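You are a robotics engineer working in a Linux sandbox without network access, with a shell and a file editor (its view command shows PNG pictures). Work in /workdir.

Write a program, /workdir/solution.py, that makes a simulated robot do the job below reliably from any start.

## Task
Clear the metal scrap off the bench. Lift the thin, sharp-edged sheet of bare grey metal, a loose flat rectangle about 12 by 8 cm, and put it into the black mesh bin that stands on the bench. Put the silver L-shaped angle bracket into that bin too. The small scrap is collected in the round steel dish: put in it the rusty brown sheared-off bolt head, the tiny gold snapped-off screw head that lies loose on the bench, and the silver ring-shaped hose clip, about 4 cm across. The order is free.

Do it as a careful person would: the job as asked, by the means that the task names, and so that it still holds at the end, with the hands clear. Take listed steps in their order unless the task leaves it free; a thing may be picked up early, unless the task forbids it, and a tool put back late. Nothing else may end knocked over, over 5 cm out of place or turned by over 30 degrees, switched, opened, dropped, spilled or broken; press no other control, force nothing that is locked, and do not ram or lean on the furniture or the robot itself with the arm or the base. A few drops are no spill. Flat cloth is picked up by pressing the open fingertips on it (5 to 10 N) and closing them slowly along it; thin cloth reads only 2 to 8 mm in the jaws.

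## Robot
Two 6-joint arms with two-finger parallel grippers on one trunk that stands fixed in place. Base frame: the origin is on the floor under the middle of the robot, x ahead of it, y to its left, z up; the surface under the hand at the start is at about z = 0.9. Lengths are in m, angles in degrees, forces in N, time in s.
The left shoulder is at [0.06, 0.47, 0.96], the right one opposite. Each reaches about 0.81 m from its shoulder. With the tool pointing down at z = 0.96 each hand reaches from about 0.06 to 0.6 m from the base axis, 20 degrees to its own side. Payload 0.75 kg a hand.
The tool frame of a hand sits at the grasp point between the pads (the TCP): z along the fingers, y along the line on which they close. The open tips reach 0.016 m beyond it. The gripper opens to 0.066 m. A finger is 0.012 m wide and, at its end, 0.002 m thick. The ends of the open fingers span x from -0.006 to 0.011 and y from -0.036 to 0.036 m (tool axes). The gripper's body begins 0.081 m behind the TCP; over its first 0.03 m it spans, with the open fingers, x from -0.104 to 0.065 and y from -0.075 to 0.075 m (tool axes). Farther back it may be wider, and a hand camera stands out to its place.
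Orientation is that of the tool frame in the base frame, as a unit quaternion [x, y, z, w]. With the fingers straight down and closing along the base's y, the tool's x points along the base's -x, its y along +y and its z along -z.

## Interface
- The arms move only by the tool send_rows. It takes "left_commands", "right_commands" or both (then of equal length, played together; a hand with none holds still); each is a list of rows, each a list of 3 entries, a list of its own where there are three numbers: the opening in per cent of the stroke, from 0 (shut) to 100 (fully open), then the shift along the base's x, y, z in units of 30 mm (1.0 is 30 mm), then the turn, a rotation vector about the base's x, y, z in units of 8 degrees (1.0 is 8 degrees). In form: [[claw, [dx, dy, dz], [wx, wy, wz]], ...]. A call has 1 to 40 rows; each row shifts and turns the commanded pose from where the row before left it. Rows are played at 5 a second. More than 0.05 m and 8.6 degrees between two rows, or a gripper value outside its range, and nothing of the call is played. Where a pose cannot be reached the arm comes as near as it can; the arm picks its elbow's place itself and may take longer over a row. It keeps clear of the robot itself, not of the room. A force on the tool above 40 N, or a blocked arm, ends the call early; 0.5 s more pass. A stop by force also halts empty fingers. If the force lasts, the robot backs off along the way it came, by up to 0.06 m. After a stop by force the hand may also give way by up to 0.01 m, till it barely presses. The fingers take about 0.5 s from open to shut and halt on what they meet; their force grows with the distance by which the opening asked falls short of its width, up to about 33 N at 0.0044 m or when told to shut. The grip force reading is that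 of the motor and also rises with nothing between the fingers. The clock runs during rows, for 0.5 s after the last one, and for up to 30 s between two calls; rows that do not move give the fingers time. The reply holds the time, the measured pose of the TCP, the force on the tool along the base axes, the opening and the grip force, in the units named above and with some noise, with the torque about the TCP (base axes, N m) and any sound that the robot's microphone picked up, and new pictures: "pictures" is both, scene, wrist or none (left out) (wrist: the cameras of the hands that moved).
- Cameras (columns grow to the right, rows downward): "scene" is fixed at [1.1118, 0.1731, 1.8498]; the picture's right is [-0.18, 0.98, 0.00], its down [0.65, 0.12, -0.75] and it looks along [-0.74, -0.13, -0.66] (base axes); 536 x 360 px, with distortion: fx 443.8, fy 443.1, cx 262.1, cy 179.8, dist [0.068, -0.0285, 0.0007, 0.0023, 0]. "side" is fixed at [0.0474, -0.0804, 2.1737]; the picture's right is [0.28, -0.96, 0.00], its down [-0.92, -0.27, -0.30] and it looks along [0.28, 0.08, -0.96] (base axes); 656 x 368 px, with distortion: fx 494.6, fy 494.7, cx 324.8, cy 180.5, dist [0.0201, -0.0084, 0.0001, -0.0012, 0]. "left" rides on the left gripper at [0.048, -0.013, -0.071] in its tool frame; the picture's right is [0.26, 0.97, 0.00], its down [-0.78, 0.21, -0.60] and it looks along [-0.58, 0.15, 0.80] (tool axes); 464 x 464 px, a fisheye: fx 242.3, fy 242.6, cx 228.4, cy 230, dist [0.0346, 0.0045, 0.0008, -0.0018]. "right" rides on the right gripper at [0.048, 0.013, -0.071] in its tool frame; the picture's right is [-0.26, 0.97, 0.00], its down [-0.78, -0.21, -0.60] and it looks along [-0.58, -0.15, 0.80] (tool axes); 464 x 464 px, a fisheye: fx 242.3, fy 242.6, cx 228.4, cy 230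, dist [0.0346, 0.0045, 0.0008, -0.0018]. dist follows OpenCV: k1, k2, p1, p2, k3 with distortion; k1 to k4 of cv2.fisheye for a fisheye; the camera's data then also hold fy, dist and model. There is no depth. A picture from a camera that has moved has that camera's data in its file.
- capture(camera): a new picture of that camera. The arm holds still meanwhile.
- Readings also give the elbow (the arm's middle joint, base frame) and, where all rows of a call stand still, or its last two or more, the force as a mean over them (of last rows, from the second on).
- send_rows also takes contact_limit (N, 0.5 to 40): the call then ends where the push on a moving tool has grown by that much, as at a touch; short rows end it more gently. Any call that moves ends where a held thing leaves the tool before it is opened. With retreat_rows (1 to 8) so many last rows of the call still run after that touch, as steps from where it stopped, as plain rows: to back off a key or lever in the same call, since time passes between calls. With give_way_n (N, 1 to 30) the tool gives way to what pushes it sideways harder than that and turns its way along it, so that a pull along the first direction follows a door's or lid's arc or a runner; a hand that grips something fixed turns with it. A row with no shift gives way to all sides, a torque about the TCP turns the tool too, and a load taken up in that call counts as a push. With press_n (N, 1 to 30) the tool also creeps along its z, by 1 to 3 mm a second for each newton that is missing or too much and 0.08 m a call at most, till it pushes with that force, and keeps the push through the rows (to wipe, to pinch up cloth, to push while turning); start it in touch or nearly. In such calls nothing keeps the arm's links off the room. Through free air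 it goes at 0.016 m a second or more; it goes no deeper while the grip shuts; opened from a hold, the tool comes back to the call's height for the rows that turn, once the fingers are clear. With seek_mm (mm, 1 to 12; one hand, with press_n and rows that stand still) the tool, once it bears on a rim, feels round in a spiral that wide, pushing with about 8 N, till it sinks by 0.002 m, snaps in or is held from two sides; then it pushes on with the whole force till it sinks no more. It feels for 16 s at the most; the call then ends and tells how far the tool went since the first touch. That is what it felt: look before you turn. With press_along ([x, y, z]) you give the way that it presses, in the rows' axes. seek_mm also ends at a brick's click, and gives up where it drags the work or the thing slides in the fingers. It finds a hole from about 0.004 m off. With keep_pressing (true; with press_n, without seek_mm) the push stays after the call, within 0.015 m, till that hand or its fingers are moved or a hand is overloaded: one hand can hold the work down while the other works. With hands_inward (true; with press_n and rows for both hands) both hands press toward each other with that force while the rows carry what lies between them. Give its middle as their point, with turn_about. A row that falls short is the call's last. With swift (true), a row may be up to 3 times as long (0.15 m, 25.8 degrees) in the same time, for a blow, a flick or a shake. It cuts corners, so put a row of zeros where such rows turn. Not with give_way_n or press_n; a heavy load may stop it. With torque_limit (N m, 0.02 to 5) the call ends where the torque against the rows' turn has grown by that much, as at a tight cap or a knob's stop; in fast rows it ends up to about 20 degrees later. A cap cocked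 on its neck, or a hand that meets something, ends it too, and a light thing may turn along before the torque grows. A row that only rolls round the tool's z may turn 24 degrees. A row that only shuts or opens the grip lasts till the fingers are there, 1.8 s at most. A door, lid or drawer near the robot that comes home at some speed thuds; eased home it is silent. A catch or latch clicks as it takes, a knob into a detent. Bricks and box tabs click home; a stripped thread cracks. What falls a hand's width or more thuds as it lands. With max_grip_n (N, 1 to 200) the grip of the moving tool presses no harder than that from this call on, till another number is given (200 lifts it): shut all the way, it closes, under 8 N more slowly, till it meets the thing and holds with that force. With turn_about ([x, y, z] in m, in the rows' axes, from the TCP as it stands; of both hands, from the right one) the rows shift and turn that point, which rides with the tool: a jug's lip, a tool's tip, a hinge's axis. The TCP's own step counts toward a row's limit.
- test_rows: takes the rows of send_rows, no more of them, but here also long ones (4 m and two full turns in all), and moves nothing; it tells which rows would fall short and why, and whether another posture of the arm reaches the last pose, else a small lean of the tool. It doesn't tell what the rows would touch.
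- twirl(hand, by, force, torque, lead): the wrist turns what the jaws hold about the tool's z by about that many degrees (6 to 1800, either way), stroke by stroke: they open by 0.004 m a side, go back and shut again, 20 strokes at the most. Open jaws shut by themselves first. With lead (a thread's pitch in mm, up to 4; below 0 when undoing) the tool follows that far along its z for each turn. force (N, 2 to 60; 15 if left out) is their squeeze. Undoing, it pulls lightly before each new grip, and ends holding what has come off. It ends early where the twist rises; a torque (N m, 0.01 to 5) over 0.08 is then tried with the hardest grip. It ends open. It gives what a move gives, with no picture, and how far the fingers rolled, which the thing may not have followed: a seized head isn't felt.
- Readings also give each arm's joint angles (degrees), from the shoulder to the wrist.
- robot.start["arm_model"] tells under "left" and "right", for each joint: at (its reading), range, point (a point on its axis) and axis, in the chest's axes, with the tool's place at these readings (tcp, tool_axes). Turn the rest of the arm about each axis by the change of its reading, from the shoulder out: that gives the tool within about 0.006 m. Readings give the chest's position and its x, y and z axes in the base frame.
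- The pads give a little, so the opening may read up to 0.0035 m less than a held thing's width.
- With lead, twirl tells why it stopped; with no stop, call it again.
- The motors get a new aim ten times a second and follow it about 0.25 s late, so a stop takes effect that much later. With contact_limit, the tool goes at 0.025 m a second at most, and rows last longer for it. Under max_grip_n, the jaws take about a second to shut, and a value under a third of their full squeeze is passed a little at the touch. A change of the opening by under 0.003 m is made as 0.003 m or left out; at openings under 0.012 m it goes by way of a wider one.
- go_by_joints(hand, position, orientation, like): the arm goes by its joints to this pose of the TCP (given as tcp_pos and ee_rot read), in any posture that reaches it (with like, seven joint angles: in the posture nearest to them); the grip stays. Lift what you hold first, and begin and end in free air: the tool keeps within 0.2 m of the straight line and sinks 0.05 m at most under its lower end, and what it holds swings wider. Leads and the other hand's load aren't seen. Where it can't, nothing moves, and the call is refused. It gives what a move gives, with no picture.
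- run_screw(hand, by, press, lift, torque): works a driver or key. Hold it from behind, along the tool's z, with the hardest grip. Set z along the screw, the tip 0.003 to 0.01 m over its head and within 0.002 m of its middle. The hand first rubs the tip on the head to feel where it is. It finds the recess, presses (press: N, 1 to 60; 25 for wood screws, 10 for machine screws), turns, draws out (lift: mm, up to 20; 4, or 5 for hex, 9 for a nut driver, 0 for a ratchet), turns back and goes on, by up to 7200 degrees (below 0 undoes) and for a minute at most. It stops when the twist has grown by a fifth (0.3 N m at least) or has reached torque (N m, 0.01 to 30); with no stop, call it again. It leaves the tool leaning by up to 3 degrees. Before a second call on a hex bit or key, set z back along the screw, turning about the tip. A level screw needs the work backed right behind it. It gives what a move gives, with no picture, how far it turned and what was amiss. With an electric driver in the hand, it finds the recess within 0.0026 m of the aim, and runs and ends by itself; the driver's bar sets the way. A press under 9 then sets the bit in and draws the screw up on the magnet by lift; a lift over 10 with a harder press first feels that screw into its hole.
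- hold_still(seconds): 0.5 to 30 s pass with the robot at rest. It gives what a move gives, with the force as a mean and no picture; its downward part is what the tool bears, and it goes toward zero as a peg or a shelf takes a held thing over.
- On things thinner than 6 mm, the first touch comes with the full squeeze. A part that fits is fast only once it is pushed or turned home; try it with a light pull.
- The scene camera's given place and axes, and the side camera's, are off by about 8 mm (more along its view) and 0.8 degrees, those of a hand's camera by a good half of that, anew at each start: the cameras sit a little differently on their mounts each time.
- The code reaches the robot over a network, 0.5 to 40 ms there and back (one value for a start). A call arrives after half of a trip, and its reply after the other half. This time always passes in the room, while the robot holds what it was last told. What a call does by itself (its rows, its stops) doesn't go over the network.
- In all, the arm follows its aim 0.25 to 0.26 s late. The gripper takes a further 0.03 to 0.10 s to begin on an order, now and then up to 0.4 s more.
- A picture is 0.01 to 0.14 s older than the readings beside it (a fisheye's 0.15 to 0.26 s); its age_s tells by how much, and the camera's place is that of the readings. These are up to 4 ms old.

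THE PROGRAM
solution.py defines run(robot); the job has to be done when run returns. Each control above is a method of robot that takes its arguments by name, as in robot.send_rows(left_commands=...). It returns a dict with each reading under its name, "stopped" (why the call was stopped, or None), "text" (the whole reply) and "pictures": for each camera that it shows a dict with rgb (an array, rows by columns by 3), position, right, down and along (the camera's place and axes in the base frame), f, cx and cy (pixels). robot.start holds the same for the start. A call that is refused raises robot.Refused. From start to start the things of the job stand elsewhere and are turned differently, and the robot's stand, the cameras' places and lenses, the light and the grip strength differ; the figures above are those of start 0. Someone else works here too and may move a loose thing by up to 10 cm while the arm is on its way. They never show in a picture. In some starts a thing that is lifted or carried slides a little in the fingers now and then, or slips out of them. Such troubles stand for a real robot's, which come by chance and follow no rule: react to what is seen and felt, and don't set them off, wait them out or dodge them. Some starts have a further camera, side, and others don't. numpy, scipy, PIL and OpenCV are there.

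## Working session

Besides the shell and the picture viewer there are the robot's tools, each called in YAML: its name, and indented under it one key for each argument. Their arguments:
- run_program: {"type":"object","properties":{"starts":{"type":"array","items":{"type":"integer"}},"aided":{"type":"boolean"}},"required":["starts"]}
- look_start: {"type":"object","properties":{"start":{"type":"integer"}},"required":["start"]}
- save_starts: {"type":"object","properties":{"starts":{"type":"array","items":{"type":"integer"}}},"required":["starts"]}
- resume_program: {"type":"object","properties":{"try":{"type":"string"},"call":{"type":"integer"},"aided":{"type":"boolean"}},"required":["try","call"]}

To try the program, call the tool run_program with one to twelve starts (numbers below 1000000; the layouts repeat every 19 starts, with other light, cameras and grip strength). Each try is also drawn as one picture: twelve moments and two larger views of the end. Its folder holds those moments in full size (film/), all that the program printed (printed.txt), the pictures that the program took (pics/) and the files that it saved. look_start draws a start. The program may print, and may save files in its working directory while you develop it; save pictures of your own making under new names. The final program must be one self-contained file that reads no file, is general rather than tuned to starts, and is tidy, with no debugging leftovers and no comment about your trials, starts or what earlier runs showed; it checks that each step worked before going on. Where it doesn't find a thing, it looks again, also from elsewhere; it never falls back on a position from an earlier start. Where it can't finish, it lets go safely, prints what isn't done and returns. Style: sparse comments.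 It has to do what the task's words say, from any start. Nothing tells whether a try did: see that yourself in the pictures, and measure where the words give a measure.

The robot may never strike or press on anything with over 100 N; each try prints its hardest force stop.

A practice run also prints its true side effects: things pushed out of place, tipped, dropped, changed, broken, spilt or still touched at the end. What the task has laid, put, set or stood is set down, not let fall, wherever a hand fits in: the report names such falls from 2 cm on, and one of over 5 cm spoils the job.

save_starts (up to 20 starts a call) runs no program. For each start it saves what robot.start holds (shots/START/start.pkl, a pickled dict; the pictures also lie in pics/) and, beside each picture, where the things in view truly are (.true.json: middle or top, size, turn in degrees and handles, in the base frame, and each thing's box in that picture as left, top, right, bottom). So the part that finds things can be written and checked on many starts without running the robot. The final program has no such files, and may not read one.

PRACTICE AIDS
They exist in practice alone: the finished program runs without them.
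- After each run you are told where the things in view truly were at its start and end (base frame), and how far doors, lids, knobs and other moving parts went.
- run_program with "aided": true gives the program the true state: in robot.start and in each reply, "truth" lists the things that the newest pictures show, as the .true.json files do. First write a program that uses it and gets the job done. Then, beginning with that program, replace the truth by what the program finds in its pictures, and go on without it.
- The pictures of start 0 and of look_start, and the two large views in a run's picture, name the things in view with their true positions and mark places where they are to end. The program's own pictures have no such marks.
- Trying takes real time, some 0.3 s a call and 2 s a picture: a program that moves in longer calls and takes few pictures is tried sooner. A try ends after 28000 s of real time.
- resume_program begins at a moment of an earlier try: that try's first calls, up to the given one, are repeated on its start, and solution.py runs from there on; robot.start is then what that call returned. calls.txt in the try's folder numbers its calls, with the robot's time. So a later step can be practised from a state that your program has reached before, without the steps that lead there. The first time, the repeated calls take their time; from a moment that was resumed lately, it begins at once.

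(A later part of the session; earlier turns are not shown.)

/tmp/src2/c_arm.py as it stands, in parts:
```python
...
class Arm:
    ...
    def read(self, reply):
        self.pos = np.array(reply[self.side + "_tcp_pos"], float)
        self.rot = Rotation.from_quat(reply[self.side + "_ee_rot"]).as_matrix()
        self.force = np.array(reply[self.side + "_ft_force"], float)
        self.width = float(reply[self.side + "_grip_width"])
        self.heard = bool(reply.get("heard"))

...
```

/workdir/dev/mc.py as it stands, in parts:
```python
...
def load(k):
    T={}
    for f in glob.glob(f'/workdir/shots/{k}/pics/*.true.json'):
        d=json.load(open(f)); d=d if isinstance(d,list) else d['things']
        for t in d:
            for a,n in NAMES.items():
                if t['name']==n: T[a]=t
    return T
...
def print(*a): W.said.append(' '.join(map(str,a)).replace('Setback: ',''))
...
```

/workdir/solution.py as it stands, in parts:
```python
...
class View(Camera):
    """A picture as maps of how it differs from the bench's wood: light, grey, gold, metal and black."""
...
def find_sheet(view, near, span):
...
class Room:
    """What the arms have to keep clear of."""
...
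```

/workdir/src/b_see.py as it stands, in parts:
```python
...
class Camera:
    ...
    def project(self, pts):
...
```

```bash
cd /workdir && cat src/d_scout.py; cat src/a_geom.py; ls runs/031_start500 runs/031_start500/pics | head -150
```

```text
# ---------------------------------------------------------------- keeping track

FINDERS = {"clip": find_clip, "bolt": find_bolt, "screw": find_screw, "bracket": find_bracket, "sheet": find_sheet}
BULK = {"clip": (0.029, 0.012), "bolt": (0.009, 0.009), "screw": (0.006, 0.008), "bracket": (0.033, 0.05)}


def likeliest(readings):
    values, doubts = zip(*readings)
    return np.average(values, 0, np.power(doubts, -2.0))


class Scout:
    """Takes the pictures and keeps the best knowledge of where everything is."""

    def __init__(self, robot, room, arms):
        self.robot, self.room, self.arms = robot, room, arms
        self.leads, self.misleads = dict.fromkeys(FINDERS), {name: [] for name in FINDERS}
        self.edges, self.dish_doubt = [], 1.0
        self.in_scene, self.scene_errors = {}, [(np.zeros(2), 0.016)]
        self.open_jaws, self.mounts, self.first_views = {arm: [] for arm in arms}, {}, {}
        self.stations = []
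        self.cells = at(grid(np.arange(0.22, 0.63, 0.025), np.arange(-0.72, 0.73, 0.025)), BENCH)
        self.unseen = self.likely = np.exp(-norm((self.cells[:, :2] - [0.3, 0.0]) / [0.25, 0.6]) ** 2)

    def begin(self):
        pictures = self.robot.start["pictures"]
        for camera in ("scene", "side"):
            if camera in pictures:
                self.overview(camera, pictures[camera])
        for arm in self.arms:
            self.scan(arm, self.hand_view(arm, pictures.get(arm.side)), FINDERS)

    def view(self, camera, picture, **setting):
        first = self.first_views.get(camera)
        view = View(picture, self.room, first and first.wood, **setting)
        self.first_views.setdefault(camera, view)
        return view

    def fixed_view(self, camera, picture=None):
        picture = picture or self.robot.capture(camera=camera)["pictures"][camera]
        balls = [ball for arm in self.arms for ball in zip(*arm.spheres(arm.inverse(arm.pos, arm.rot)[0]))]
        return self.view(camera, picture, balls=balls)

    def hand_view(self, arm, picture=None):
        if picture is None:
            arm.read(self.robot.hold_still(seconds=0.5))
            picture = self.robot.capture(camera=arm.side)["pictures"][arm.side]
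        shots = self.open_jaws[arm]
        if arm.width > STROKE - 0.001 and (len(shots) < 4 or arm not in self.mounts):
            shots.append(np.asarray(picture["rgb"], np.float32)[..., :3].mean(-1))
            mount = camera_mount(picture, arm.pos, arm.rot, np.max(shots, 0))
            if mount is not None:
                self.mounts[arm] = mount
        return self.view(arm.side, picture, hand=(arm.pos, arm.rot, arm.width), mount=self.mounts.get(arm, np.zeros(3)))

    def overview(self, camera="scene", picture=None):
        """Finds the edge, the bin, the dish and the sheet in a fixed camera's picture."""
        view, middle = self.fixed_view(camera, picture), np.array([0.3, 0.0])
        self.note_edge(find_edge(view, 0.0, 0.5), 0.02)
        self.note_bin(find_bin(view, middle, 0.6), camera)
        self.note_dish(find_dish(view, middle, 0.6), camera)
        self.note("sheet", find_sheet(view, middle, 0.6))

    def note_edge(self, edge, doubt):
        if edge[2] > 0.85 and abs(edge[1]) < 0.15:
            self.edges.append((edge[0], doubt))
            self.room.edge = likeliest(self.edges)

    def place_bin(self, name, seen, camera):
        """The bin is followed in the scene camera, whose error is learnt from what other cameras show too."""
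        if camera == "scene":
            self.in_scene[name] = seen.xy
        elif name in self.in_scene and norm(self.in_scene[name] - seen.xy) < 0.04:
            self.scene_errors.append((self.in_scene[name] - seen.xy, seen.doubt))
        if "bin" in self.in_scene:
            self.room.bin = self.in_scene["bin"] - likeliest(self.scene_errors)

    def note_bin(self, seen, camera=None):
        if seen is not None:
            self.room.bin = seen.xy
            self.place_bin("bin", seen, camera)

    def note_dish(self, seen, camera=None):
        if seen is None:
            return
        self.place_bin("dish", seen, camera)
        moved = self.room.dish is not None and norm(seen.xy - self.room.dish) > 2 * (seen.doubt + self.dish_doubt)
        if seen.doubt < self.dish_doubt or (moved and seen.quality > 0.75):
            self.room.dish, self.dish_doubt = seen.xy, seen.doubt

    def check_dish(self, arm):
        """The dish as the hand sees it from where it is, else from higher up, where the fingers hide less."""
        self.dish_doubt = 1.0
        seen = find_dish(self.hand_view(arm), self.room.dish, 0.14)
        if seen is None:
            self.overview()
            x, y, z, heading = grid([-0.12, -0.06, 0], [-0.06, 0, 0.06], [0.15, 0.2], np.arange(0, 360, 30)).T
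            pos, rot = at(self.room.dish + np.c_[x, y], BENCH + z), tool_frame(heading, 10.0)
            around_dish = at(self.room.dish + 0.12 * circle(12), BENCH + DISH_HEIGHT)
            arm.travel(*self.vantage([arm], pos, rot, around_dish, 3 * arm.turn_cost(rot))[1:])
            seen = find_dish(self.hand_view(arm), self.room.dish, 0.2)
        self.note_dish(seen)
        return seen

    def bin_moved(self):
        seen = find_bin(self.fixed_view("scene"), self.room.bin, 0.14)
        LOG("check bin", seen and (seen.xy.round(3), round(seen.quality, 2)), self.in_scene, self.room.bin.round(3))
        if seen is None or norm(seen.xy - self.in_scene.get("bin", self.room.bin)) < 0.025:
            return False
        self.note_bin(seen, "scene")
        return True

    def surroundings(self, view):
        """Brings the edge, the bin and the dish up to date from a hand's picture; gives the dish if it shows."""
        room, here = self.room, view.hand[0]
        if view.pos[0] > room.edge:
            reach = norm(here - [room.edge, here[1], BENCH])
            self.note_edge(find_edge(view, here[1], 0.12, (room.edge - 0.06, room.edge + 0.06)), 0.003 + 0.06 * reach)
        if room.bin is None:
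            self.note_bin(find_bin(view, here, 0.35))
        dish = find_dish(view, *((here, 0.35) if room.dish is None else (room.dish, 0.13)))
        self.note_dish(dish)
        return dish

    def on_bench(self, sightings):
        room = self.room
        return [s for s in sightings if s.xy[0] > room.edge - 0.01 - s.doubt
                and any(norm(s.xy - arm.shoulder[:2]) < REACH for arm in self.arms)
                and (room.dish is None or norm(s.xy - room.dish) > DISH_RIM - 0.005)
                and (room.bin is None or norm(s.xy - room.bin) > BIN_FOOT - 0.01)]

    def trust(self, name, seen):
        if seen is None:
            return -1.0
        return seen.quality - 6 * seen.doubt - 0.25 * sum(norm(seen.xy - xy) < 0.035 for xy in self.misleads[name])

    def sees(self, name):
        return self.trust(name, self.leads[name]) > 0.45

    def note(self, name, sightings):
        self.set_lead(name, max([self.leads[name]] + self.on_bench(sightings), key=lambda s: self.trust(name, s)))

    def set_lead(self, name, seen):
        self.leads[name] = seen
        self.room.lumps.pop(name, None)
        if seen is not None and name in BULK:
            self.room.lumps[name] = (seen.xy, *BULK[name])

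    def lose(self, name, near):
        """Forgets a thing's place, so that the next search begins round there."""
        self.set_lead(name, None)
        self.stations = []
        self.unseen = 0.2 * self.likely + np.exp(-(norm(self.cells[:, :2] - near[:2]) / 0.13) ** 2)

    def shows(self, arm, pos, rot, pts):
        """Which of the points the open hand's camera has in view, for one pose or for rows of them."""
        view = self.first_views[arm.side]
        from_pos, from_rot, _ = view.hand
        return np.isfinite(view.sample(view.clear, from_pos + (pts - pos[..., None, :]) @ rot @ from_rot.T))

    def vantage(self, arms, pos, rot, pts, cost=0.0, margin=0.04):
        """Of the given arms and poses, those that show the points best."""
        costs = np.array([cost + arm.rate(pos, rot, margin=margin) + norm(pos - arm.pos)
                          + 15 * (1 - self.shows(arm, pos, rot, pts).mean(-1)) for arm in arms])
        which, i = np.unravel_index(np.argmin(costs), costs.shape)
        if not np.isfinite(costs[which, i]):
            raise Setback("no hand gets to a place to look from")
        return arms[which], pos[i], rot[i]

    def in_sight(self, arm, pos, rot):
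        """Which cells of the bench the open hand's camera shows well from a pose."""
        eye = pos + rot @ HAND_EYE
        return (self.shows(arm, pos, rot, self.cells) & ~behind_bin(self.room, eye, self.cells)
                & (norm(self.cells - eye) < 0.33) & (self.cells[:, 0] > self.room.edge - 0.02))

    def scan(self, arm, view, names):
        dish = self.surroundings(view)
        for name in names:
            found = FINDERS[name](view, arm.pos, 0.25)
            self.note(name, [s for s in found if dish is None or norm(s.xy - dish.xy) > DISH_RIM])
        self.unseen = np.where(self.in_sight(arm, arm.pos, arm.rot), 0.2, 1.0) * self.unseen

    def next_station(self):
        """The arm and pose that show most of what has been seen least."""
        options = []
        farthest = self.room.edge + 0.03 if self.room.bin is None else 0.6
        for arm in self.arms:
            x, y, swing, lean = grid(np.arange(self.room.edge + 0.02, farthest, 0.075), np.arange(-0.6, 0.61, 0.1),
                                     [-70, -35, 0, 35, 70], [-10, 5, 20]).T
            pos = at(np.c_[x, y], BENCH + TIP + 0.15)
            rot = tool_frame(bearing(pos - arm.shoulder) + swing, lean)
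            cost = arm.rate(pos, rot, margin=0.05)
            for i in np.flatnonzero(np.isfinite(cost)):
                repeats = sum(norm(pos[i] - p) < 0.11 and norm(turn_between(r, rot[i])) < 40 for p, r in self.stations)
                effort = 1 + 0.1 * cost[i] + 0.5 * norm(pos[i] - arm.pos) + 2 * repeats
                options.append((self.unseen @ self.in_sight(arm, pos[i], rot[i]) / effort, arm, pos[i], rot[i]))
        return max(options, key=lambda option: option[0])[1:]

    def search(self, names, looks=14):
        """Looks over the bench, from ever new places, till the named things and both containers are found."""
        for look in range(looks):
            missing = [name for name in names if self.trust(name, self.leads[name]) < 0.55 - 0.02 * look]
            if not missing and self.room.bin is not None and self.room.dish is not None:
                return
            arm, pos, rot = self.next_station()
            self.stations.append((pos, rot))
            arm.go(pos, rot)
            self.scan(arm, self.hand_view(arm), names)
            LOG("search", arm.side, pos.round(2), {n: (s.xy.round(3), round(s.quality, 2)) for n, s in self.leads.items() if s and n in names})

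    def spot(self, view, name, near, span, floor=BENCH):
        """The thing as a hand's picture shows it close by, or None."""
        found = FINDERS[name](view, near, span) if floor == BENCH else FINDERS[name](view, near, span, floor)
        found = [s for s in found if norm(s.xy - near[:2]) < span]
        return max(self.on_bench(found) if floor == BENCH else found, key=lambda s: s.quality, default=None)

    def steady(self, arm, name):
        """Looks till the thing is seen twice in the same place, since someone may be moving it."""
        expected, last = self.leads[name].xy, None
        for _ in range(5):
            view = self.hand_view(arm)
            seen = self.spot(view, name, expected, 0.15)
            LOG("steady", name, seen and (seen.xy.round(4), round(seen.quality, 2), round(seen.yaw), seen.lie))
            if seen and last and norm(seen.xy - last.xy) < 0.004:
                self.surroundings(view)
                self.set_lead(name, seen)
                return seen, view
            last = seen or last
        self.misleads[name].append(expected)
        self.lose(name, expected)
        raise Setback("the %s is not where it was seen" % name)
"""Clears the metal scrap off the bench: sheet and bracket into the bin, small parts into the dish."""
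import copy
import itertools
import math

import cv2
import numpy as np
from scipy import ndimage, optimize
from scipy.spatial.transform import Rotation

BENCH = 0.9
TIP = 0.016
STAND_TOP, STAND_FRONT = 0.833, 0.185
BIN_FOOT, BIN_RIM, BIN_HEIGHT, BIN_BAND = 0.109, 0.127, 0.287, 0.028
DISH_RIM, DISH_HEIGHT, DISH_FLOOR = 0.072, 0.042, 0.014
SHEET = np.array([0.12, 0.08])
LEG, LEG_WIDTH = 0.05, 0.035
CLIP_RADIUS = 0.0205
STROKE, REACH = 0.066, 0.72
HAND_EYE = np.array([0.048, 0.0, -0.071])
UP = np.array([0.0, 0.0, 1.0])


class Setback(Exception):
    """A step did not work out; the thing has to be looked for and tried again."""


class Blocked(Setback):
    """There is no room for a step; other things have to be cleared away first."""


def norm(v):
    return np.linalg.norm(v, axis=-1)


def wrap(deg, period=360.0):
    return (deg + period / 2) % period - period / 2


def toward(deg):
    a = np.radians(deg)
    return np.stack([np.cos(a), np.sin(a)], -1)


def bearing(v):
    return np.degrees(np.arctan2(v[..., 1], v[..., 0]))


def at(xy, z):
    xy = np.asarray(xy, float)[..., :2]
    return np.concatenate([xy, np.broadcast_to(z, xy.shape[:-1])[..., None]], -1)


def turn(axis, deg):
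    """Rotation matrices about the x (0), y (1) or z (2) axis."""
    a = np.radians(deg)
    i, j = (axis + 1) % 3, (axis + 2) % 3
    m = np.zeros(np.shape(a) + (3, 3))
    m[..., axis, axis] = 1
    m[..., i, i] = m[..., j, j] = np.cos(a)
    m[..., j, i], m[..., i, j] = np.sin(a), -np.sin(a)
    return m


def turn_between(old, new):
    return np.degrees(Rotation.from_matrix(new @ old.T).as_rotvec())


def tool_frame(heading, lean=0.0, roll=0.0):
    """Fingers down, then leaning to point along the heading, then rolled about their own axis."""
    return turn(2, heading) @ turn(1, 180.0 - lean) @ turn(2, roll)


def grid(*axes):
    return np.stack(np.meshgrid(*axes, indexing="ij"), -1).reshape(-1, len(axes))


def circle(count):
    return toward(np.arange(count) * 360.0 / count)

runs/031_start500:
calls.txt
film
film.png
pics
printed.txt
solution.py

runs/031_start500/pics:
000_left.json
000_left.png
000_right.json
000_right.png
000_scene.json
000_scene.png
000_side.json
000_side.png
004_left.json
004_left.png
009_right.json
009_right.png
013_right.json
013_right.png
018_left.json
018_left.png
021_left.json
021_left.png
022_scene.json
022_scene.png
025_left.json
025_left.png
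028_left.json
028_left.png
029_scene.json
029_scene.png
033_left.json
033_left.png
037_left.json
037_left.png
049_left.json
049_left.png
058_left.json
058_left.png
061_left.json
061_left.png
086_left.json
086_left.png
090_left.json
090_left.png
093_left.json
093_left.png
095_left.json
095_left.png
096_scene.json
096_scene.png
100_left.json
100_left.png
104_left.json
104_left.png
118_left.json
118_left.png
127_left.json
127_left.png
149_left.json
149_left.png
153_left.json
153_left.png
156_left.json
156_left.png
160_left.json
160_left.png
162_left.json
162_left.png
163_scene.json
163_scene.png
167_left.json
167_left.png
170_left.json
170_left.png
181_left.json
181_left.png
189_left.json
189_left.png
211_left.json
211_left.png
216_right.json
216_right.png
218_right.json
218_right.png
219_scene.json
219_scene.png
222_right.json
222_right.png
224_right.json
224_right.png
225_scene.json
225_scene.png
229_right.json
229_right.png
239_scene.json
239_scene.png
241_scene.json
241_scene.png
250_right.json
250_right.png
253_right.json
253_right.png
256_right.json
256_right.png
258_right.json
258_right.png
262_right.json
262_right.png
264_right.json
264_right.png
267_right.json
267_right.png
269_right.json
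269_right.png
273_right.json
273_right.png
275_right.json
275_right.png
278_right.json
278_right.png
280_right.json
280_right.png
284_right.json
284_right.png
286_right.json
286_right.png
289_right.json
289_right.png
291_right.json
291_right.png
295_right.json
295_right.png
297_right.json
297_right.png
300_right.json
300_right.png
302_right.json
302_right.png
305_right.json
305_right.png
307_right.json
307_right.png
311_right.json
311_right.png
313_right.json
```

```bash
cd /workdir && cat runs/031_start500/printed.txt; sed -n 240,400p runs/031_start500/calls.txt | cut -c1-120 | awk 'NR%4==0' | head -50; ls runs/031_start500/pics/*.png | tail -50 | xargs -n1 basename | tr '\n' ' '
python - <<'E'
from PIL import Image, ImageDraw
import glob,os
fs=['241_scene','250_right','253_right','256_right','258_right','262_right','264_right','267_right','269_right','273_right','278_right','284_right']
W=464
im=Image.new('RGB',(4*W,3*W))
for i,f in enumerate(fs):
    p=Image.open('runs/031_start500/pics/%s.png'%f).convert('RGB'); p.thumbnail((W,W))
    ImageDraw.Draw(p).text((5,5),f,fill=(255,255,0))
    im.paste(p,((i%4)*W,(i//4)*W))
im.save('pics/a.png')
E
```

```text
Setback: the sheet would not slide to the edge.
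All the scrap is cleared.
243 311.0 s capture
247 319.1 s hold_still
251 326.2 s capture
255 334.6 s hold_still
259 341.7 s send_rows
263 344.1 s capture
267 352.3 s hold_still
271 359.3 s capture
275 367.5 s hold_still
279 374.7 s send_rows
283 377.1 s capture
287 385.3 s hold_still
291 393.1 s capture
295 401.2 s hold_still
299 404.6 s send_rows
303 409.1 s send_rows
307 412.8 s send_rows
311 416.6 s hold_still
315 421.8 s send_rows
319 427.7 s send_rows
323 437.7 s send_rows
327 440.0 s capture
331 447.8 s hold_still
335 452.5 s send_rows
339 456.2 s send_rows
343 459.9 s send_rows
347 463.4 s send_rows
351 468.1 s send_rows
355 477.1 s hold_still
359 483.8 s send_rows
363 486.1 s capture
367 491.8 s send_rows
371 495.5 s send_rows
375 499.2 s hold_still
379 503.1 s send_rows
383 507.6 s send_rows
387 515.6 s capture
391 522.3 s send_rows
395 526.6 s send_rows
399 530.3 s send_rows
229_right.png 239_scene.png 241_scene.png 250_right.png 253_right.png 256_right.png 258_right.png 262_right.png 264_right.png 267_right.png 269_right.png 273_right.png 275_right.png 278_right.png 280_right.png 284_right.png 286_right.png 289_right.png 291_right.png 295_right.png 297_right.png 300_right.png 302_right.png 305_right.png 307_right.png 311_right.png 313_right.png 316_right.png 318_right.png 321_right.png 323_right.png 327_right.png 329_right.png 332_right.png 334_right.png 349_right.png 363_right.png 365_right.png 368_right.png 370_right.png 384_right.png 395_right.png 397_right.png 400_right.png 403_right.png 416_right.png 428_right.png 430_right.png 455_scene.png 458_scene.png 
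```

View /workdir/pics/a.png

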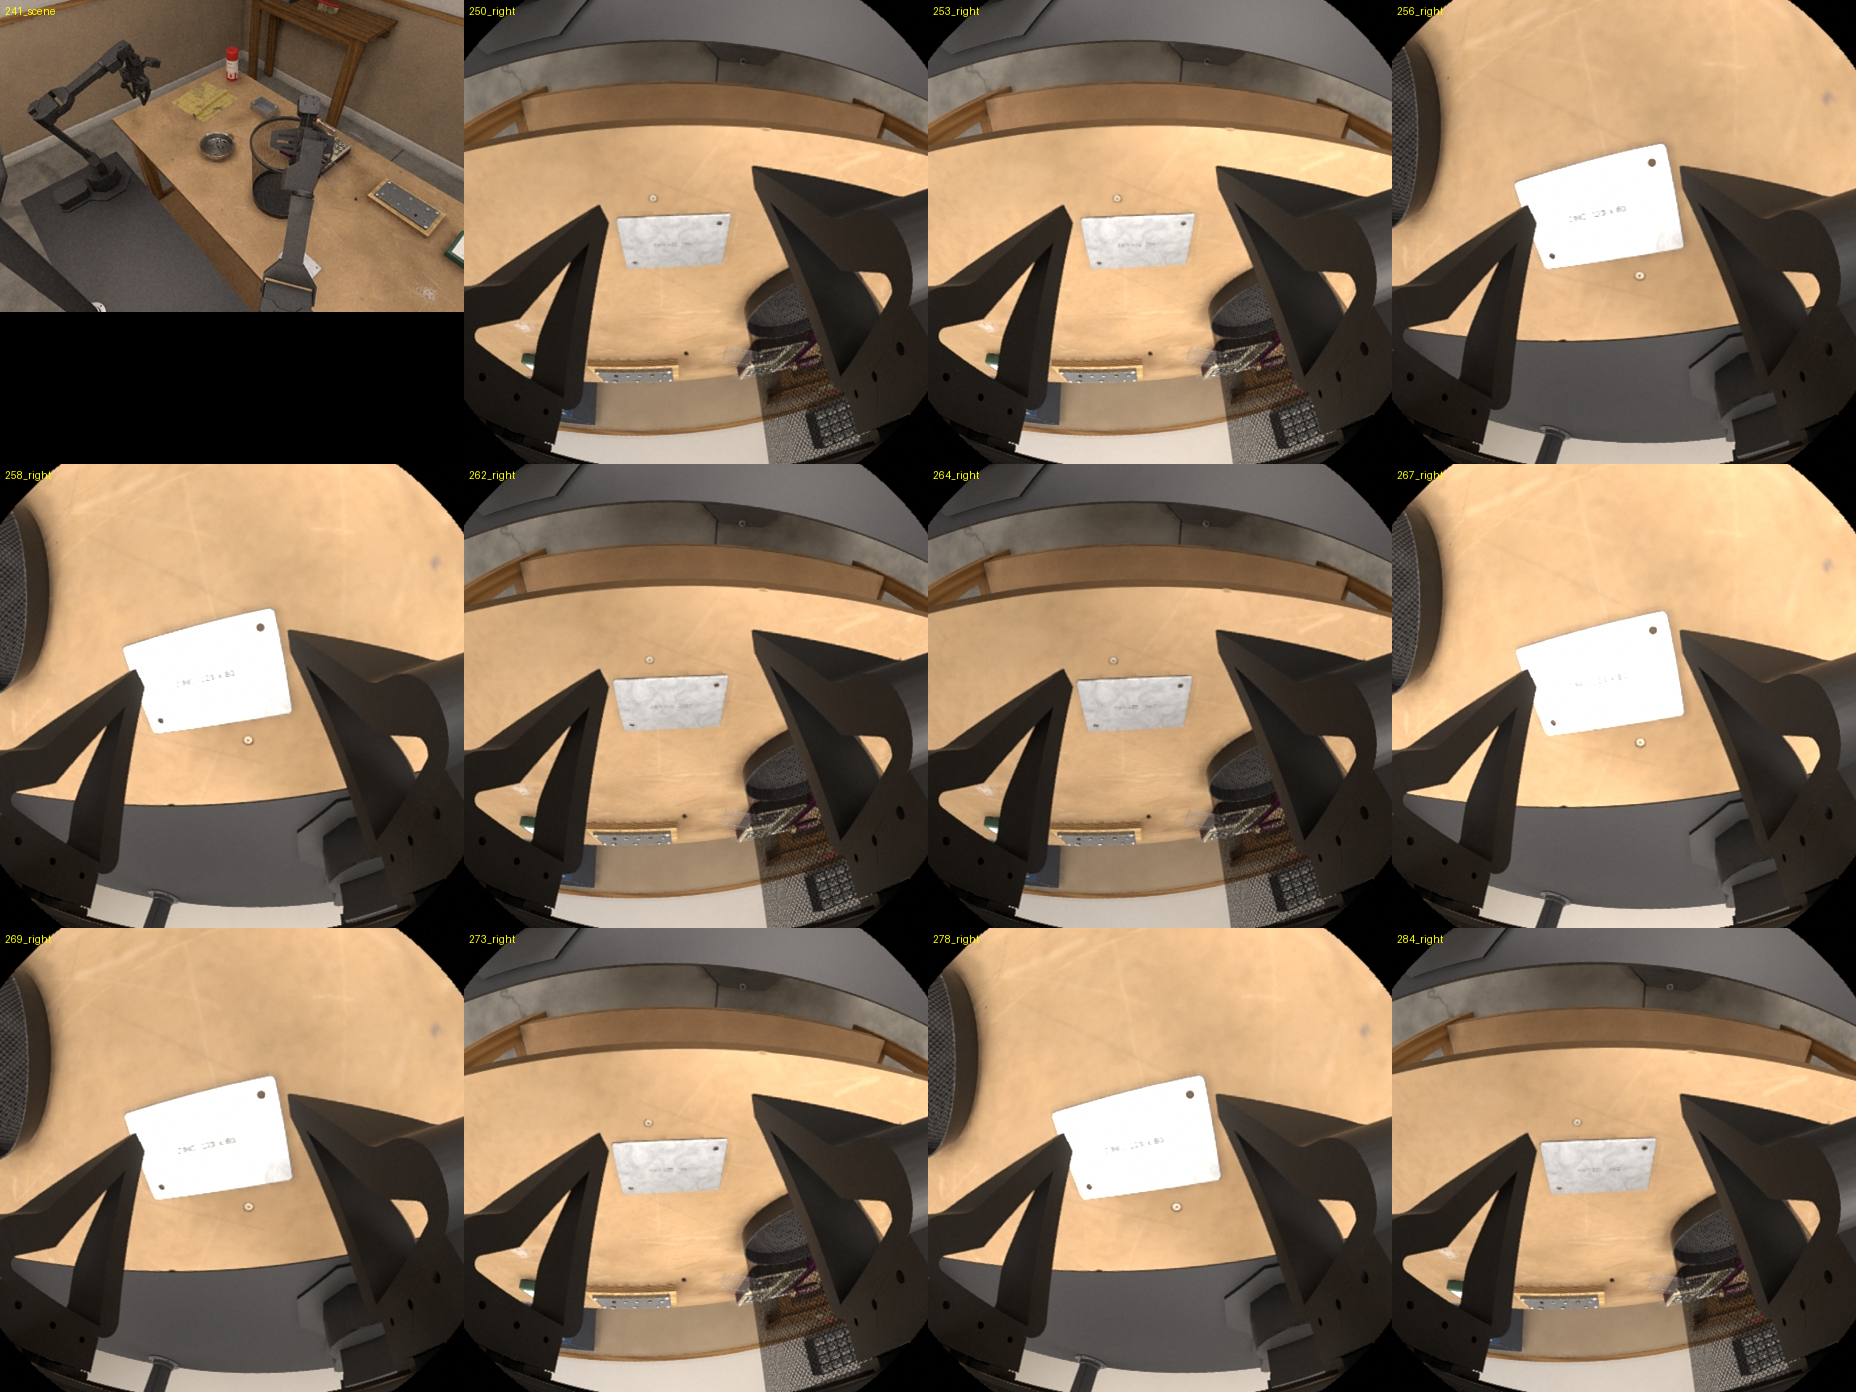

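```bash
cd /workdir && cat src/b_see.py | sed -n 1,187p; cat runs/031_start500/pics/253_right.json
```

```text
# ---------------------------------------------------------------- pictures

WOOD_TINT = np.array([0.19, 0.28])
OUT_OF_VIEW = -1000.0
FINGER = np.array([[x * s, y, z] for s in (-1, 1) for x, y, z in (
    (0.008, 0, 0.017), (0.008, 0.004, 0.017), (0.026, 0, -0.04), (0.022, 0.026, -0.03),
    (0.02, 0, -0.075), (0.02, 0.04, -0.075))])
FINGER_CORNER = np.array([[0.0075, -STROKE / 2, TIP], [0.0075, STROKE / 2, TIP]])


class Camera:
    def __init__(self, picture):
        self.pos = np.array(picture["position"], float)
        u, _, vt = np.linalg.svd(np.array([picture["right"], picture["down"], picture["along"]], float).T)
        self.axes = u @ vt
        self.focus = np.array([picture["f"], picture.get("fy", picture["f"])], float)
        self.middle = np.array([picture["cx"], picture["cy"]], float)
        self.dist = np.r_[picture.get("dist", []), np.zeros(5)][:5]
        self.fisheye = picture.get("model") == "fisheye"

    def project(self, pts):
        x, y, z = np.moveaxis((pts - self.pos) @ self.axes, -1, 0)
        k = self.dist
        if self.fisheye:
            r = np.hypot(x, y) + 1e-9
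            t = np.arctan2(r, z)
            t2 = t * t
            s = t * (1 + t2 * (k[0] + t2 * (k[1] + t2 * (k[2] + t2 * k[3])))) / r
            plane, seen = np.stack([x * s, y * s], -1), t < 1.5
        else:
            x, y = x / np.maximum(z, 1e-3), y / np.maximum(z, 1e-3)
            r2 = np.minimum(x * x + y * y, 2.0)
            s = 1 + r2 * (k[0] + r2 * (k[1] + r2 * k[4]))
            plane = np.stack([x * s + 2 * k[2] * x * y + k[3] * (r2 + 2 * x * x),
                              y * s + 2 * k[3] * x * y + k[2] * (r2 + 2 * y * y)], -1)
            seen = r2 < 1.5
        return np.where(seen[..., None], plane * self.focus + self.middle, OUT_OF_VIEW)


class View(Camera):
    """A picture as maps of how it differs from the bench's wood: light, grey, gold, metal and black."""

    def __init__(self, picture, room, wood=None, hand=None, mount=np.zeros(3), balls=()):
        super().__init__(picture)
        self.room, self.hand = room, hand
        rgb = np.asarray(picture["rgb"], np.float32)[..., :3]
        hidden = np.zeros(rgb.shape[:2], np.uint8)
        if hand is not None:
            self.pos = self.pos + hand[1] @ mount
            self.hide_fingers(hidden, *hand)
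        for centre, radius in balls:
            u, v = self.project(centre)
            cv2.circle(hidden, (int(u), int(v)), int(self.focus[0] * radius / norm(centre - self.pos)) + 2, 1, -1)
        self.clear = (hidden == 0).astype(np.float32)
        soft = np.log(cv2.GaussianBlur(rgb, (0, 0), 0.8) + 4.0)
        self.light = np.log(cv2.GaussianBlur(rgb, (0, 0), 0.5).mean(-1) + 4.0)
        red, yellow = soft[..., 0] - soft[..., 1], soft[..., 1] - soft[..., 2]
        top = at(grid(np.arange(room.edge + 0.04, 0.7, 0.01), np.arange(-0.7, 0.7, 0.01)), BENCH)
        samples = np.stack([self.sample(m, top) for m in (red, yellow, self.light)], -1)
        samples = samples[np.isfinite(samples).all(-1)]
        self.wood = commonest_colour(samples) if wood is None else wood
        alike = samples[(np.abs(samples - self.wood) < [0.1, 0.1, 1.0]).all(-1)]
        wood = np.median(alike, 0) if len(alike) > 40 else self.wood
        self.light = self.light - np.float32(wood[2])
        red, yellow = red - np.float32(wood[0]), yellow - np.float32(wood[1])
        a, b = (WOOD_TINT / (WOOD_TINT @ WOOD_TINT)).tolist()
        self.tint = -(red * a + yellow * b)
        self.grey = ramp(self.tint, 0.25, 0.75)
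        self.gold = yellow - red
        self.metal = self.grey * ramp(self.light, -0.55, -0.2)
        self.black = 0.6 * np.clip(self.tint, 0, 1) - self.light

    def hide_fingers(self, hidden, pos, rot, width):
        rows, cols = np.indices(hidden.shape)
        hidden[np.hypot(cols - self.middle[0], rows - self.middle[1]) > 1.08 * self.focus[0]] = 1
        hidden[rows > self.middle[1] + 0.62 * self.focus[1]] = 1
        t = np.linspace(0, 1, 6)[:, None, None, None]
        hull = (FINGER[:, None] * t + FINGER[None] * (1 - t)).reshape(-1, 3) + [0, width / 2, 0]
        for side in (-1, 1):
            uv = self.project(pos + (hull * [1, side, 1]) @ rot.T)
            outline = cv2.convexHull(uv[uv[:, 0] > OUT_OF_VIEW].astype(np.int32))
            cv2.fillConvexPoly(hidden, outline, 1)
            cv2.polylines(hidden, [outline], True, 1, 5)

    def without(self, pts):
        """The same picture with the area that the points span left out."""
        view, uv = copy.copy(self), self.project(pts)
        outline = cv2.convexHull(uv[uv[:, 0] > OUT_OF_VIEW].astype(np.int32))
        view.clear = cv2.fillConvexPoly(self.clear.copy(), outline, 0)
        return view

    def sample(self, layer, pts):
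        """The layer's values where the points show; NaN where they are hidden or out of the picture."""
        return self.lookup(layer, self.project(pts))

    def lookup(self, layer, uv):
        count = uv[..., 0].size
        flat = np.resize(uv.reshape(-1, 2), (-(-count // 1024) * 1024, 2)).reshape(-1, 1024, 2).astype(np.float32)
        values, clear = (cv2.remap(m, flat, None, cv2.INTER_LINEAR) for m in (layer, self.clear))
        return np.where(clear > 0.99, values, np.nan).ravel()[:count].reshape(uv.shape[:-1])

    def brought_down(self, fit):
        """Where the line of sight to x, y and a height above the bench meets the bench."""
        height = self.pos[2] - BENCH
        return self.pos[:2] + (fit[:2] - self.pos[:2]) * height / (height - fit[2])

    def pixel_size(self, pts):
        """Rough length on the bench that one pixel covers there."""
        reach = norm(pts - self.pos)
        return reach / self.focus[0] * np.sqrt(reach / np.maximum(self.pos[2] - pts[..., 2], 0.01))


def commonest_colour(samples):
    """The colour of the bench's wood in this camera, whatever its cast."""
    light = samples[samples[:, 2] > np.percentile(samples[:, 2], 80) - 0.6]
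    alike = norm(light[::len(light) // 100 + 1, None, :2] - light[:, :2]) < 0.05
    return np.median(light[alike[np.argmax(alike.sum(1))]], 0)


def ramp(values, low, high):
    return np.clip((values - low) / (high - low), 0, 1)


def behind_bin(room, eye, pts):
    """Whether the line of sight to the points passes through the bin."""
    if room.bin is None:
        return np.zeros(pts.shape[:-1], bool)
    ray = pts - eye
    first = np.clip((eye[2] - BENCH - BIN_HEIGHT) / np.maximum(-ray[..., 2], 1e-6), 0, 1)
    t = np.clip(ray[..., :2] @ (room.bin - eye[:2]) / (norm(ray[..., :2]) ** 2 + 1e-9), first, 1)
    nearest = eye + t[..., None] * ray
    return norm(nearest[..., :2] - room.bin) < BIN_FOOT + (BIN_RIM - BIN_FOOT) * (nearest[..., 2] - BENCH) / BIN_HEIGHT


def mean_seen(values, least=0.5):
    """Mean over the last axis, discounted where less than the given share of it was seen."""
    seen = np.isfinite(values).sum(-1)
    return np.nansum(values, -1) / np.maximum(seen, least * values.shape[-1])


def climb(score, start, steps, rounds=4):
    """Pattern search; score takes rows of parameters."""
    best, steps = np.array(start, float), np.array(steps, float)
    moves = grid(*[(0, -1, 1) if s else (0,) for s in steps])
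    for _ in range(rounds):
        for _ in range(8):
            values = score(best + moves * steps)
            pick = int(np.argmax(values))
            best = best + moves[pick] * steps
            if pick == 0:
                break
        steps /= 2
    return best, float(values[pick])


def peaks(places, values, apart, count):
    order, chosen = np.argsort(-values), []
    while len(order) and len(chosen) < count:
        chosen.append(order[0])
        order = order[norm(places[order, :2] - places[order[0], :2]) > apart]
    return chosen


def area(near, span, step):
    ticks = np.arange(-span, span + step / 2, step)
    return np.asarray(near)[:2] + grid(ticks, ticks)


def camera_mount(picture, pos, rot, brightest):
    """How far the hand's camera sits from its given place, from where the open fingertips show."""
    cam = Camera(picture)
    corners = pos + FINGER_CORNER @ rot.T
    seen = []
    for corner in corners:
        here, middle, back = cam.project(np.array([corner, corners.mean(0), corner - 0.012 * rot[:, 0]]))
        outward = (middle - here) / norm(middle - here) + (here - back) / norm(here - back)
        patch = cv2.resize(cv2.getRectSubPix(brightest, (71, 71), tuple(here.tolist())), None, fx=3, fy=3)
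        low, high = np.percentile(patch, [2, 75])
        if high < 2 * low + 10:
            return None
        labels, _ = ndimage.label(patch < low + 0.4 * (high - low))
        finger = np.argwhere(labels == 1 + np.argmax(np.bincount(labels.ravel())[1:]))[:, ::-1]
        seen.append(here + (finger[np.argsort(finger @ outward)[-5:]].mean(0) - 106) / 3)
    fit = optimize.least_squares(lambda d: (cam.project(corners - rot @ d) - seen).ravel(), np.zeros(3), x_scale=0.001)
    return fit.x if np.abs(fit.fun).max() < 4 and norm(fit.x) < 0.025 else None

{"position": [0.1925, -0.3321, 1.0901], "right": [-0.0052, 0.9995, 0.0308], "down": [0.6948, -0.0186, 0.7189], "along": [0.7192, 0.0251, -0.6944], "f": 242.3, "cx": 228.4, "cy": 230.0, "fy": 242.6, "dist": [0.0346, 0.0045, 0.0008, -0.0018], "model": "fisheye", "age_s": 0.207}
```

```bash
cd /workdir && cat > dev/t50.py <<'E'
import sys, json, numpy as np
from PIL import Image
sys.path.insert(0,'.')
import solution as S
def pic(n):
    d=json.load(open('runs/031_start500/pics/%s.json'%n)); d['rgb']=np.array(Image.open('runs/031_start500/pics/%s.png'%n).convert('RGB')); return d
room=S.Room()
for n in ['250_right','253_right','256_right','258_right','262_right','267_right','273_right','278_right','316_right','318_right','321_right','323_right','327_right','332_right','334_right']:
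    p=pic(n); v=S.View(p,room)
    with np.errstate(invalid='ignore'):
        f=S.find_sheet(v,np.array([0.33,-0.33]),0.2)
    print(n, np.round(p['position'],3), [(s.xy.round(3),round(s.quality,2)) for s in f][:1])
E
python dev/t50.py
```

```text
250_right [ 0.193 -0.332  1.09 ] []
253_right [ 0.192 -0.332  1.09 ] []
256_right [ 0.426 -0.361  1.073] [(array([ 0.389, -0.319]), np.float64(0.92))]
258_right [ 0.426 -0.36   1.073] [(array([ 0.388, -0.319]), np.float64(0.92))]
262_right [ 0.194 -0.329  1.089] []
267_right [ 0.427 -0.36   1.074] [(array([ 0.388, -0.319]), np.float64(0.92))]
273_right [ 0.195 -0.328  1.089] []
278_right [ 0.427 -0.36   1.073] [(array([ 0.388, -0.319]), np.float64(0.92))]
316_right [ 0.198 -0.328  1.089] []
318_right [ 0.198 -0.328  1.089] []
321_right [ 0.426 -0.36   1.074] [(array([ 0.389, -0.319]), np.float64(0.92))]
323_right [ 0.427 -0.36   1.074] [(array([ 0.389, -0.319]), np.float64(0.92))]
327_right [ 0.197 -0.329  1.088] []
332_right [ 0.426 -0.36   1.073] [(array([ 0.388, -0.319]), np.float64(0.92))]
334_right [ 0.426 -0.36   1.073] [(array([ 0.388, -0.319]), np.float64(0.92))]
```

```bash
cd /workdir && cat >> dev/t50.py <<'E'
from scipy.optimize import least_squares
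for n,uv in (('253_right',(209.5,241)),('258_right',(209,207))):
    c=S.Camera(pic(n))
    r=least_squares(lambda xy: c.project(np.r_[xy,0.9])-uv,[0.38,-0.32])
    print(n,r.x.round(3))
E
python dev/t50.py | tail -2; grep -n "def find_sheet" -A42 src/b_things.py; ls shots | head -50 | tr '\n' ' '
```

```text
253_right [ 0.408 -0.348]
258_right [ 0.392 -0.323]
108:def find_sheet(view, near, span):
109-    def score(p, gap):
110-        inner, outer = (view.sample(view.metal, sheet_outline(p, s * gap)) for s in (1, -1))
111-        return mean_seen(inner - outer, 0.65)
112-
113-    places = area(near, span, 0.008)
114-    places = places[mean_seen(view.sample(view.metal, at(places[:, None] + 0.028 * circle(8), BENCH))) > 0.8]
115-    places = places[places[:, 0] > view.room.edge - 0.03]
116-    if not len(places):
117-        return []
118-    tried = np.array([[x, y, 1, yaw] for x, y in places for yaw in range(0, 180, 10)], float)
119-    fits = []
120-    for i in peaks(tried, score(tried, 0.008), 0.03, 3):
121-        gap = max(0.0015, 1.2 * view.pixel_size(at(tried[i], BENCH)))
122-        steps = np.array([0.003, 0.003, 0.04 * (view.hand is not None), 3])
123-        rough, _ = climb(lambda p: score(p, 4 * gap) + score(p, 2 * gap) + score(p, gap), tried[i], steps, 2)
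124-        fine, _ = climb(lambda p: score(p, 2 * gap) + score(p, gap) + score(p, gap / 2), rough, steps / 2, 3)
125-        fits.append((fine, score(fine[None], max(2 * gap, 0.004))[0]))
126-    best, quality = max(fits, key=lambda f: f[1])
127-    if quality < 0.72 or abs(best[2] - 1) > 0.2:
128-        return []
129-    sheet = Sighting(view, best, quality, wrap(best[3], 180))
130-    sheet.info = [best[2]]
131-    return [sheet]
132-
133-
134-class TopView:
135-    """Part of a picture redrawn as if seen from straight above."""
136-
137-    def __init__(self, view, near, span, z, step=0.001):
138-        places = area(near, span, step)
139-        side = int(round(math.sqrt(len(places))))
140-        self.view, self.step, self.places = view, step, places.reshape(side, side, 2)
141-        pts = at(self.places, z)
142-        self.uv = view.project(pts)
143-        self.uv[behind_bin(view.room, view.pos, pts) | (view.pixel_size(pts) > 0.0024)] = OUT_OF_VIEW
144-
145-    def layer(self, values):
146-        return self.view.lookup(values, self.uv)
147-
148-    def slope(self, values):
149-        """The layer's gradient as complex numbers."""
150-        along_x, along_y = np.gradient(self.layer(values))
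0 1 10 11 12 13 14 15 16 17 18 2 3 4 436 5 6 7 8 9 
```

```bash
cd /workdir && ls runs/028_start*/log.txt runs/027_start*/log.txt runs/026_start*/log.txt 2>/dev/null | wc -l; f=$(ls runs/028_start*/log.txt | head -1); grep -n -A22 -m1 "dish \[" $f | cut -c1-160; cat mk.sh; sed -n 1,40p dev/sub.py; ls src dev
```

```text
32
26:38 dish [0.511 0.372 0.993] [0.502, 0.371], 0.98
27-40 feel 28.0 [   1.2 -958.     6.6] [-1.9  0.6  0. ]
28-41 feel 21.9 [   0.1 -951.9    5.9] [-0.5  0.2  0. ]
29-42 feel 19.0 [   0.2 -949.     5.6] [-0.1  0.2  0. ]
30-43 feel 17.2 [   1.4 -947.2    7.3] [-0.9  0.   0. ]
31-44 feel 14.2 [   1.4 -944.2    6.2] [-0.1  0.1  0. ]
32-45 feel 11.2 [   1.4 -941.2    6. ] [ 0.4 -0.2  0. ]
33-46 feel 8.1 [   1.3 -938.1    6.4] [-0.7  0.   0. ]
34-47 feel 5.0 [   1.2 -935.     5.6] [ 0.3 -0.4  0. ]
35-48 feel 3.6 [   2.8 -933.6    7.3] [ 0.  -0.1  0. ]
36-49 feel 1.4 [   3.6 -931.4   11. ] [ 0.2 -0.3  0. ]
37-50 feel 0.5 [   5.7 -930.5   14.7] [-0.3 -0.2  0. ]
38-51 feel 0.1 [   8.3 -930.1   18.2] [-0.7  0.   0. ]
39-58 in dish clip None
40-61 in dish clip [0.019, 0.   ], 0.55
41-61 hover bolt left 1.8 [0.26  0.361 0.916] 0.0 -0.0 0
42-64 steady bolt [0.2586, 0.3577], 0.79, 0, None
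43-66 steady bolt [0.2588, 0.3574], 0.8, 0, None
44-67 check bin [0.532, 0.115], 0.76 {'bin': [0.53170974, 0.11527642], 'dish': [0.501, 0.393]} [0.531 0.096]
45-71 aim bolt [0.259  0.358  0.9666] [0.2576, 0.3575], 0.77, 0
46-74 aim bolt [0.2581 0.358  0.9377] [0.258 , 0.3571], 0.75, 0
47-74 feel 21.7 [   5.3 -937.7    6.5] [ 0.9 -0.9  0. ]
48-75 feel 16.3 [   4.7 -932.3    8.2] [-0.2 -0.1  0. ]
#!/bin/sh
cd /workdir && cat src/a_geom.py src/b_see.py src/b_things.py src/c_arm.py src/d_scout.py src/e_job.py dev/log.py > solution.py && python -c "import ast;ast.parse(open('solution.py').read())" && wc -l solution.py
import os
os.chdir('/workdir')
def sub(f, old, new, count=1):
    f='src/'+[n for n in os.listdir('src') if n[0:len(f)]==f][0] if '/' not in f else f
    s=open(f).read()
    assert s.count(old)>=1, (f, old)
    open(f,'w').write(s.replace(old,new,count))
def between(f, a, b, new):
    f='src/'+[n for n in os.listdir('src') if n[0:len(f)]==f][0] if '/' not in f else f
    s=open(f).read(); i=s.index(a); j=s.index(b,i) if b else len(s)
    open(f,'w').write(s[:i]+new+s[j:])
dev:
arm.py
base.py
data.py
dbg1.py
e1.py
e2.py
e3.py
e4.py
e5.py
e6.py
e7.py
f.sh
final_a.txt
final_b.txt
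inject.py
inject2.py
lastdish.py
lib.py
log.py
mc.py
mc2.py
mc3.py
mc4.py
mont.py
moved.py
plan_all.py
plan_low.py
rv.py
sub.py
sumry.py
t1.py
t10.py
t11.py
t12.py
t13.py
t14.py
t15.py
t16.py
t17.py
t18.py
t19.py
t2.py
t20.py
t21.py
t22.py
t23.py
t24.py
t25.py
t26.py
t27.py
t28.py
t3.py
t4.py
t40.py
t41.py
t42.py
t43.py
t44.py
t45.py
t5.py
t50.py
t6.py
t7.py
t8.py
t9.py
touch.py
v1.py
v2.py
v3.py
v4.py

src:
a_geom.py
b_see.py
b_things.py
c_arm.py
d_scout.py
e_job.py
```

```bash
cd /workdir && cat > dev/t51.py <<'E'
import glob,re,numpy as np
rows=[]
for f in sorted(glob.glob('runs/02[4-8]_start*/log.txt')):
    L=open(f).read().split('\n'); i=0; name=None; looks=0
    while i<len(L):
        w=L[i].split()
        if len(w)>2 and w[1]=='grip': name=w[2]; looks=0; zs=[]
        if len(w)>2 and w[1]=='dish' and '[' in L[i]:
            nums=[float(x) for x in re.findall(r'-?\d+\.\d*',L[i])]
            looks+=1; zs.append(nums[2])
            j=i+1; fe=[]
            while j<len(L) and ' feel ' in L[j]:
                fe.append([float(x) for x in re.findall(r'-?\d+\.\d*',L[j])]); j+=1
            if len(fe)>2:
                rows.append((f[5:17],name,looks,zs[0],nums[2],fe[-3][0],fe[-1][0],-fe[-3][2]/1e3, nums[0],nums[1]))
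        i+=1
a=np.array([r[2:] for r in rows])
print(len(a))
P=[0,2,10,50,90,98,100]
print('looks',np.bincount(a[:,0].astype(int)))
print('first z',np.percentile(a[:,1],P).round(3))
print('last z',np.percentile(a[:,2],P).round(3))
print('touch ahead',np.percentile(a[:,3],P).round(1), np.percentile(a[:,4],P).round(1))
print('fall first',np.percentile(a[:,1]-a[:,5],P).round(3))
for n in ('clip','bolt','screw'):
    m=np.array([r[1]==n for r in rows]); print(n,m.sum(),np.percentile(a[m,3],P).round(1),np.bincount(a[m,0].astype(int)))
E
python dev/t51.py; grep -l "slipped\|leaves\|left the" runs/0*/printed.txt | wc -l; ls runs | wc -l; grep -h "Setback" runs/02[4-9]*/printed.txt runs/03*/printed.txt | cut -c1-150 | sort | uniq -c | sort -rn | head -30
```

```text
115
looks [ 0 59 50  4  1  1]
first z [0.972 0.972 0.977 0.992 0.995 1.    1.007]
last z [0.971 0.972 0.977 0.992 0.994 0.999 1.007]
touch ahead [-3.7 -2.1 -0.5  1.   2.6  5.6 10.9] [-4.7 -2.6 -1.   0.2  1.7  3.5  5.2]
fall first [0.039 0.04  0.047 0.061 0.064 0.067 0.074]
clip 37 [-2.4 -1.5 -0.1  1.6  3.1  4.5  6.4] [ 0  7 25  4  1]
bolt 39 [-3.7 -1.3 -0.1  0.5  1.8  2.3  2.5] [ 0 26 12  0  0  1]
screw 39 [-2.3 -1.8 -0.9  0.8  2.4  8.3 10.9] [ 0 26 13]
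33
183
      8 Setback: there is no way to take the sheet.
      8 Setback: there is no place to pass the bracket on.
      8 Setback: the dish was not found standing still.
      7 Setback: the jaws missed the bolt.
      6 Setback: the screw is no longer under the hand.
      5 Setback: the clip is no longer under the hand.
      4 Setback: there is no place to pass the screw on.
      4 Setback: the left arm did not get there (stopped in row 8 (left hand): the held thing left the tool; the commanded pose is now the measured one).
      4 Setback: the left arm did not get there (stopped in row 2 (left hand): the held thing left the tool; the commanded pose is now the measured one).
      3 Setback: the jaws missed the screw.
      3 Setback: the bolt is not where it was seen.
      2 Setback: the sheet is no longer under the hand.
      2 Setback: the screw is not where it was seen.
      2 Setback: the left arm did not get there (stopped in row 6 (left hand): the held thing left the tool; the commanded pose is now the measured one).
      2 Setback: the jaws missed the clip.
      2 Setback: the bracket is not where it was seen.
      2 Setback: no hand gets at the screw.
      1 Setback: the sheet would not slide to the edge.
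      1 Setback: the right arm did not get there (stopped in row 5 (right hand): the held thing left the tool; the commanded pose is now the measured one).
      1 Setback: the right arm did not get there (stopped in row 16 (right hand): the held thing left the tool; the commanded pose is now the measured one).
      1 Setback: the right arm did not get there (out of reach).
      1 Setback: the left arm did not get there (stopped in row 5 (left hand): the held thing left the tool; the commanded pose is now the measured one).
      1 Setback: the left arm did not get there (stopped in row 5 (left hand): the force on the tool passed its limit at 40 N (the readings are from after the
      1 Setback: the left arm did not get there (stopped in row 4 (left hand): the force on the tool passed its limit at 40 N (the readings are from after the
      1 Setback: the left arm did not get there (stopped in row 2 (left hand): the force on the tool passed its limit at 40 N (the readings are from after the
      1 Setback: the left arm did not get there (stopped in row 16 (left hand): the held thing left the tool; the commanded pose is now the measured one).
      1 Setback: the bracket is no longer under the hand.
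```

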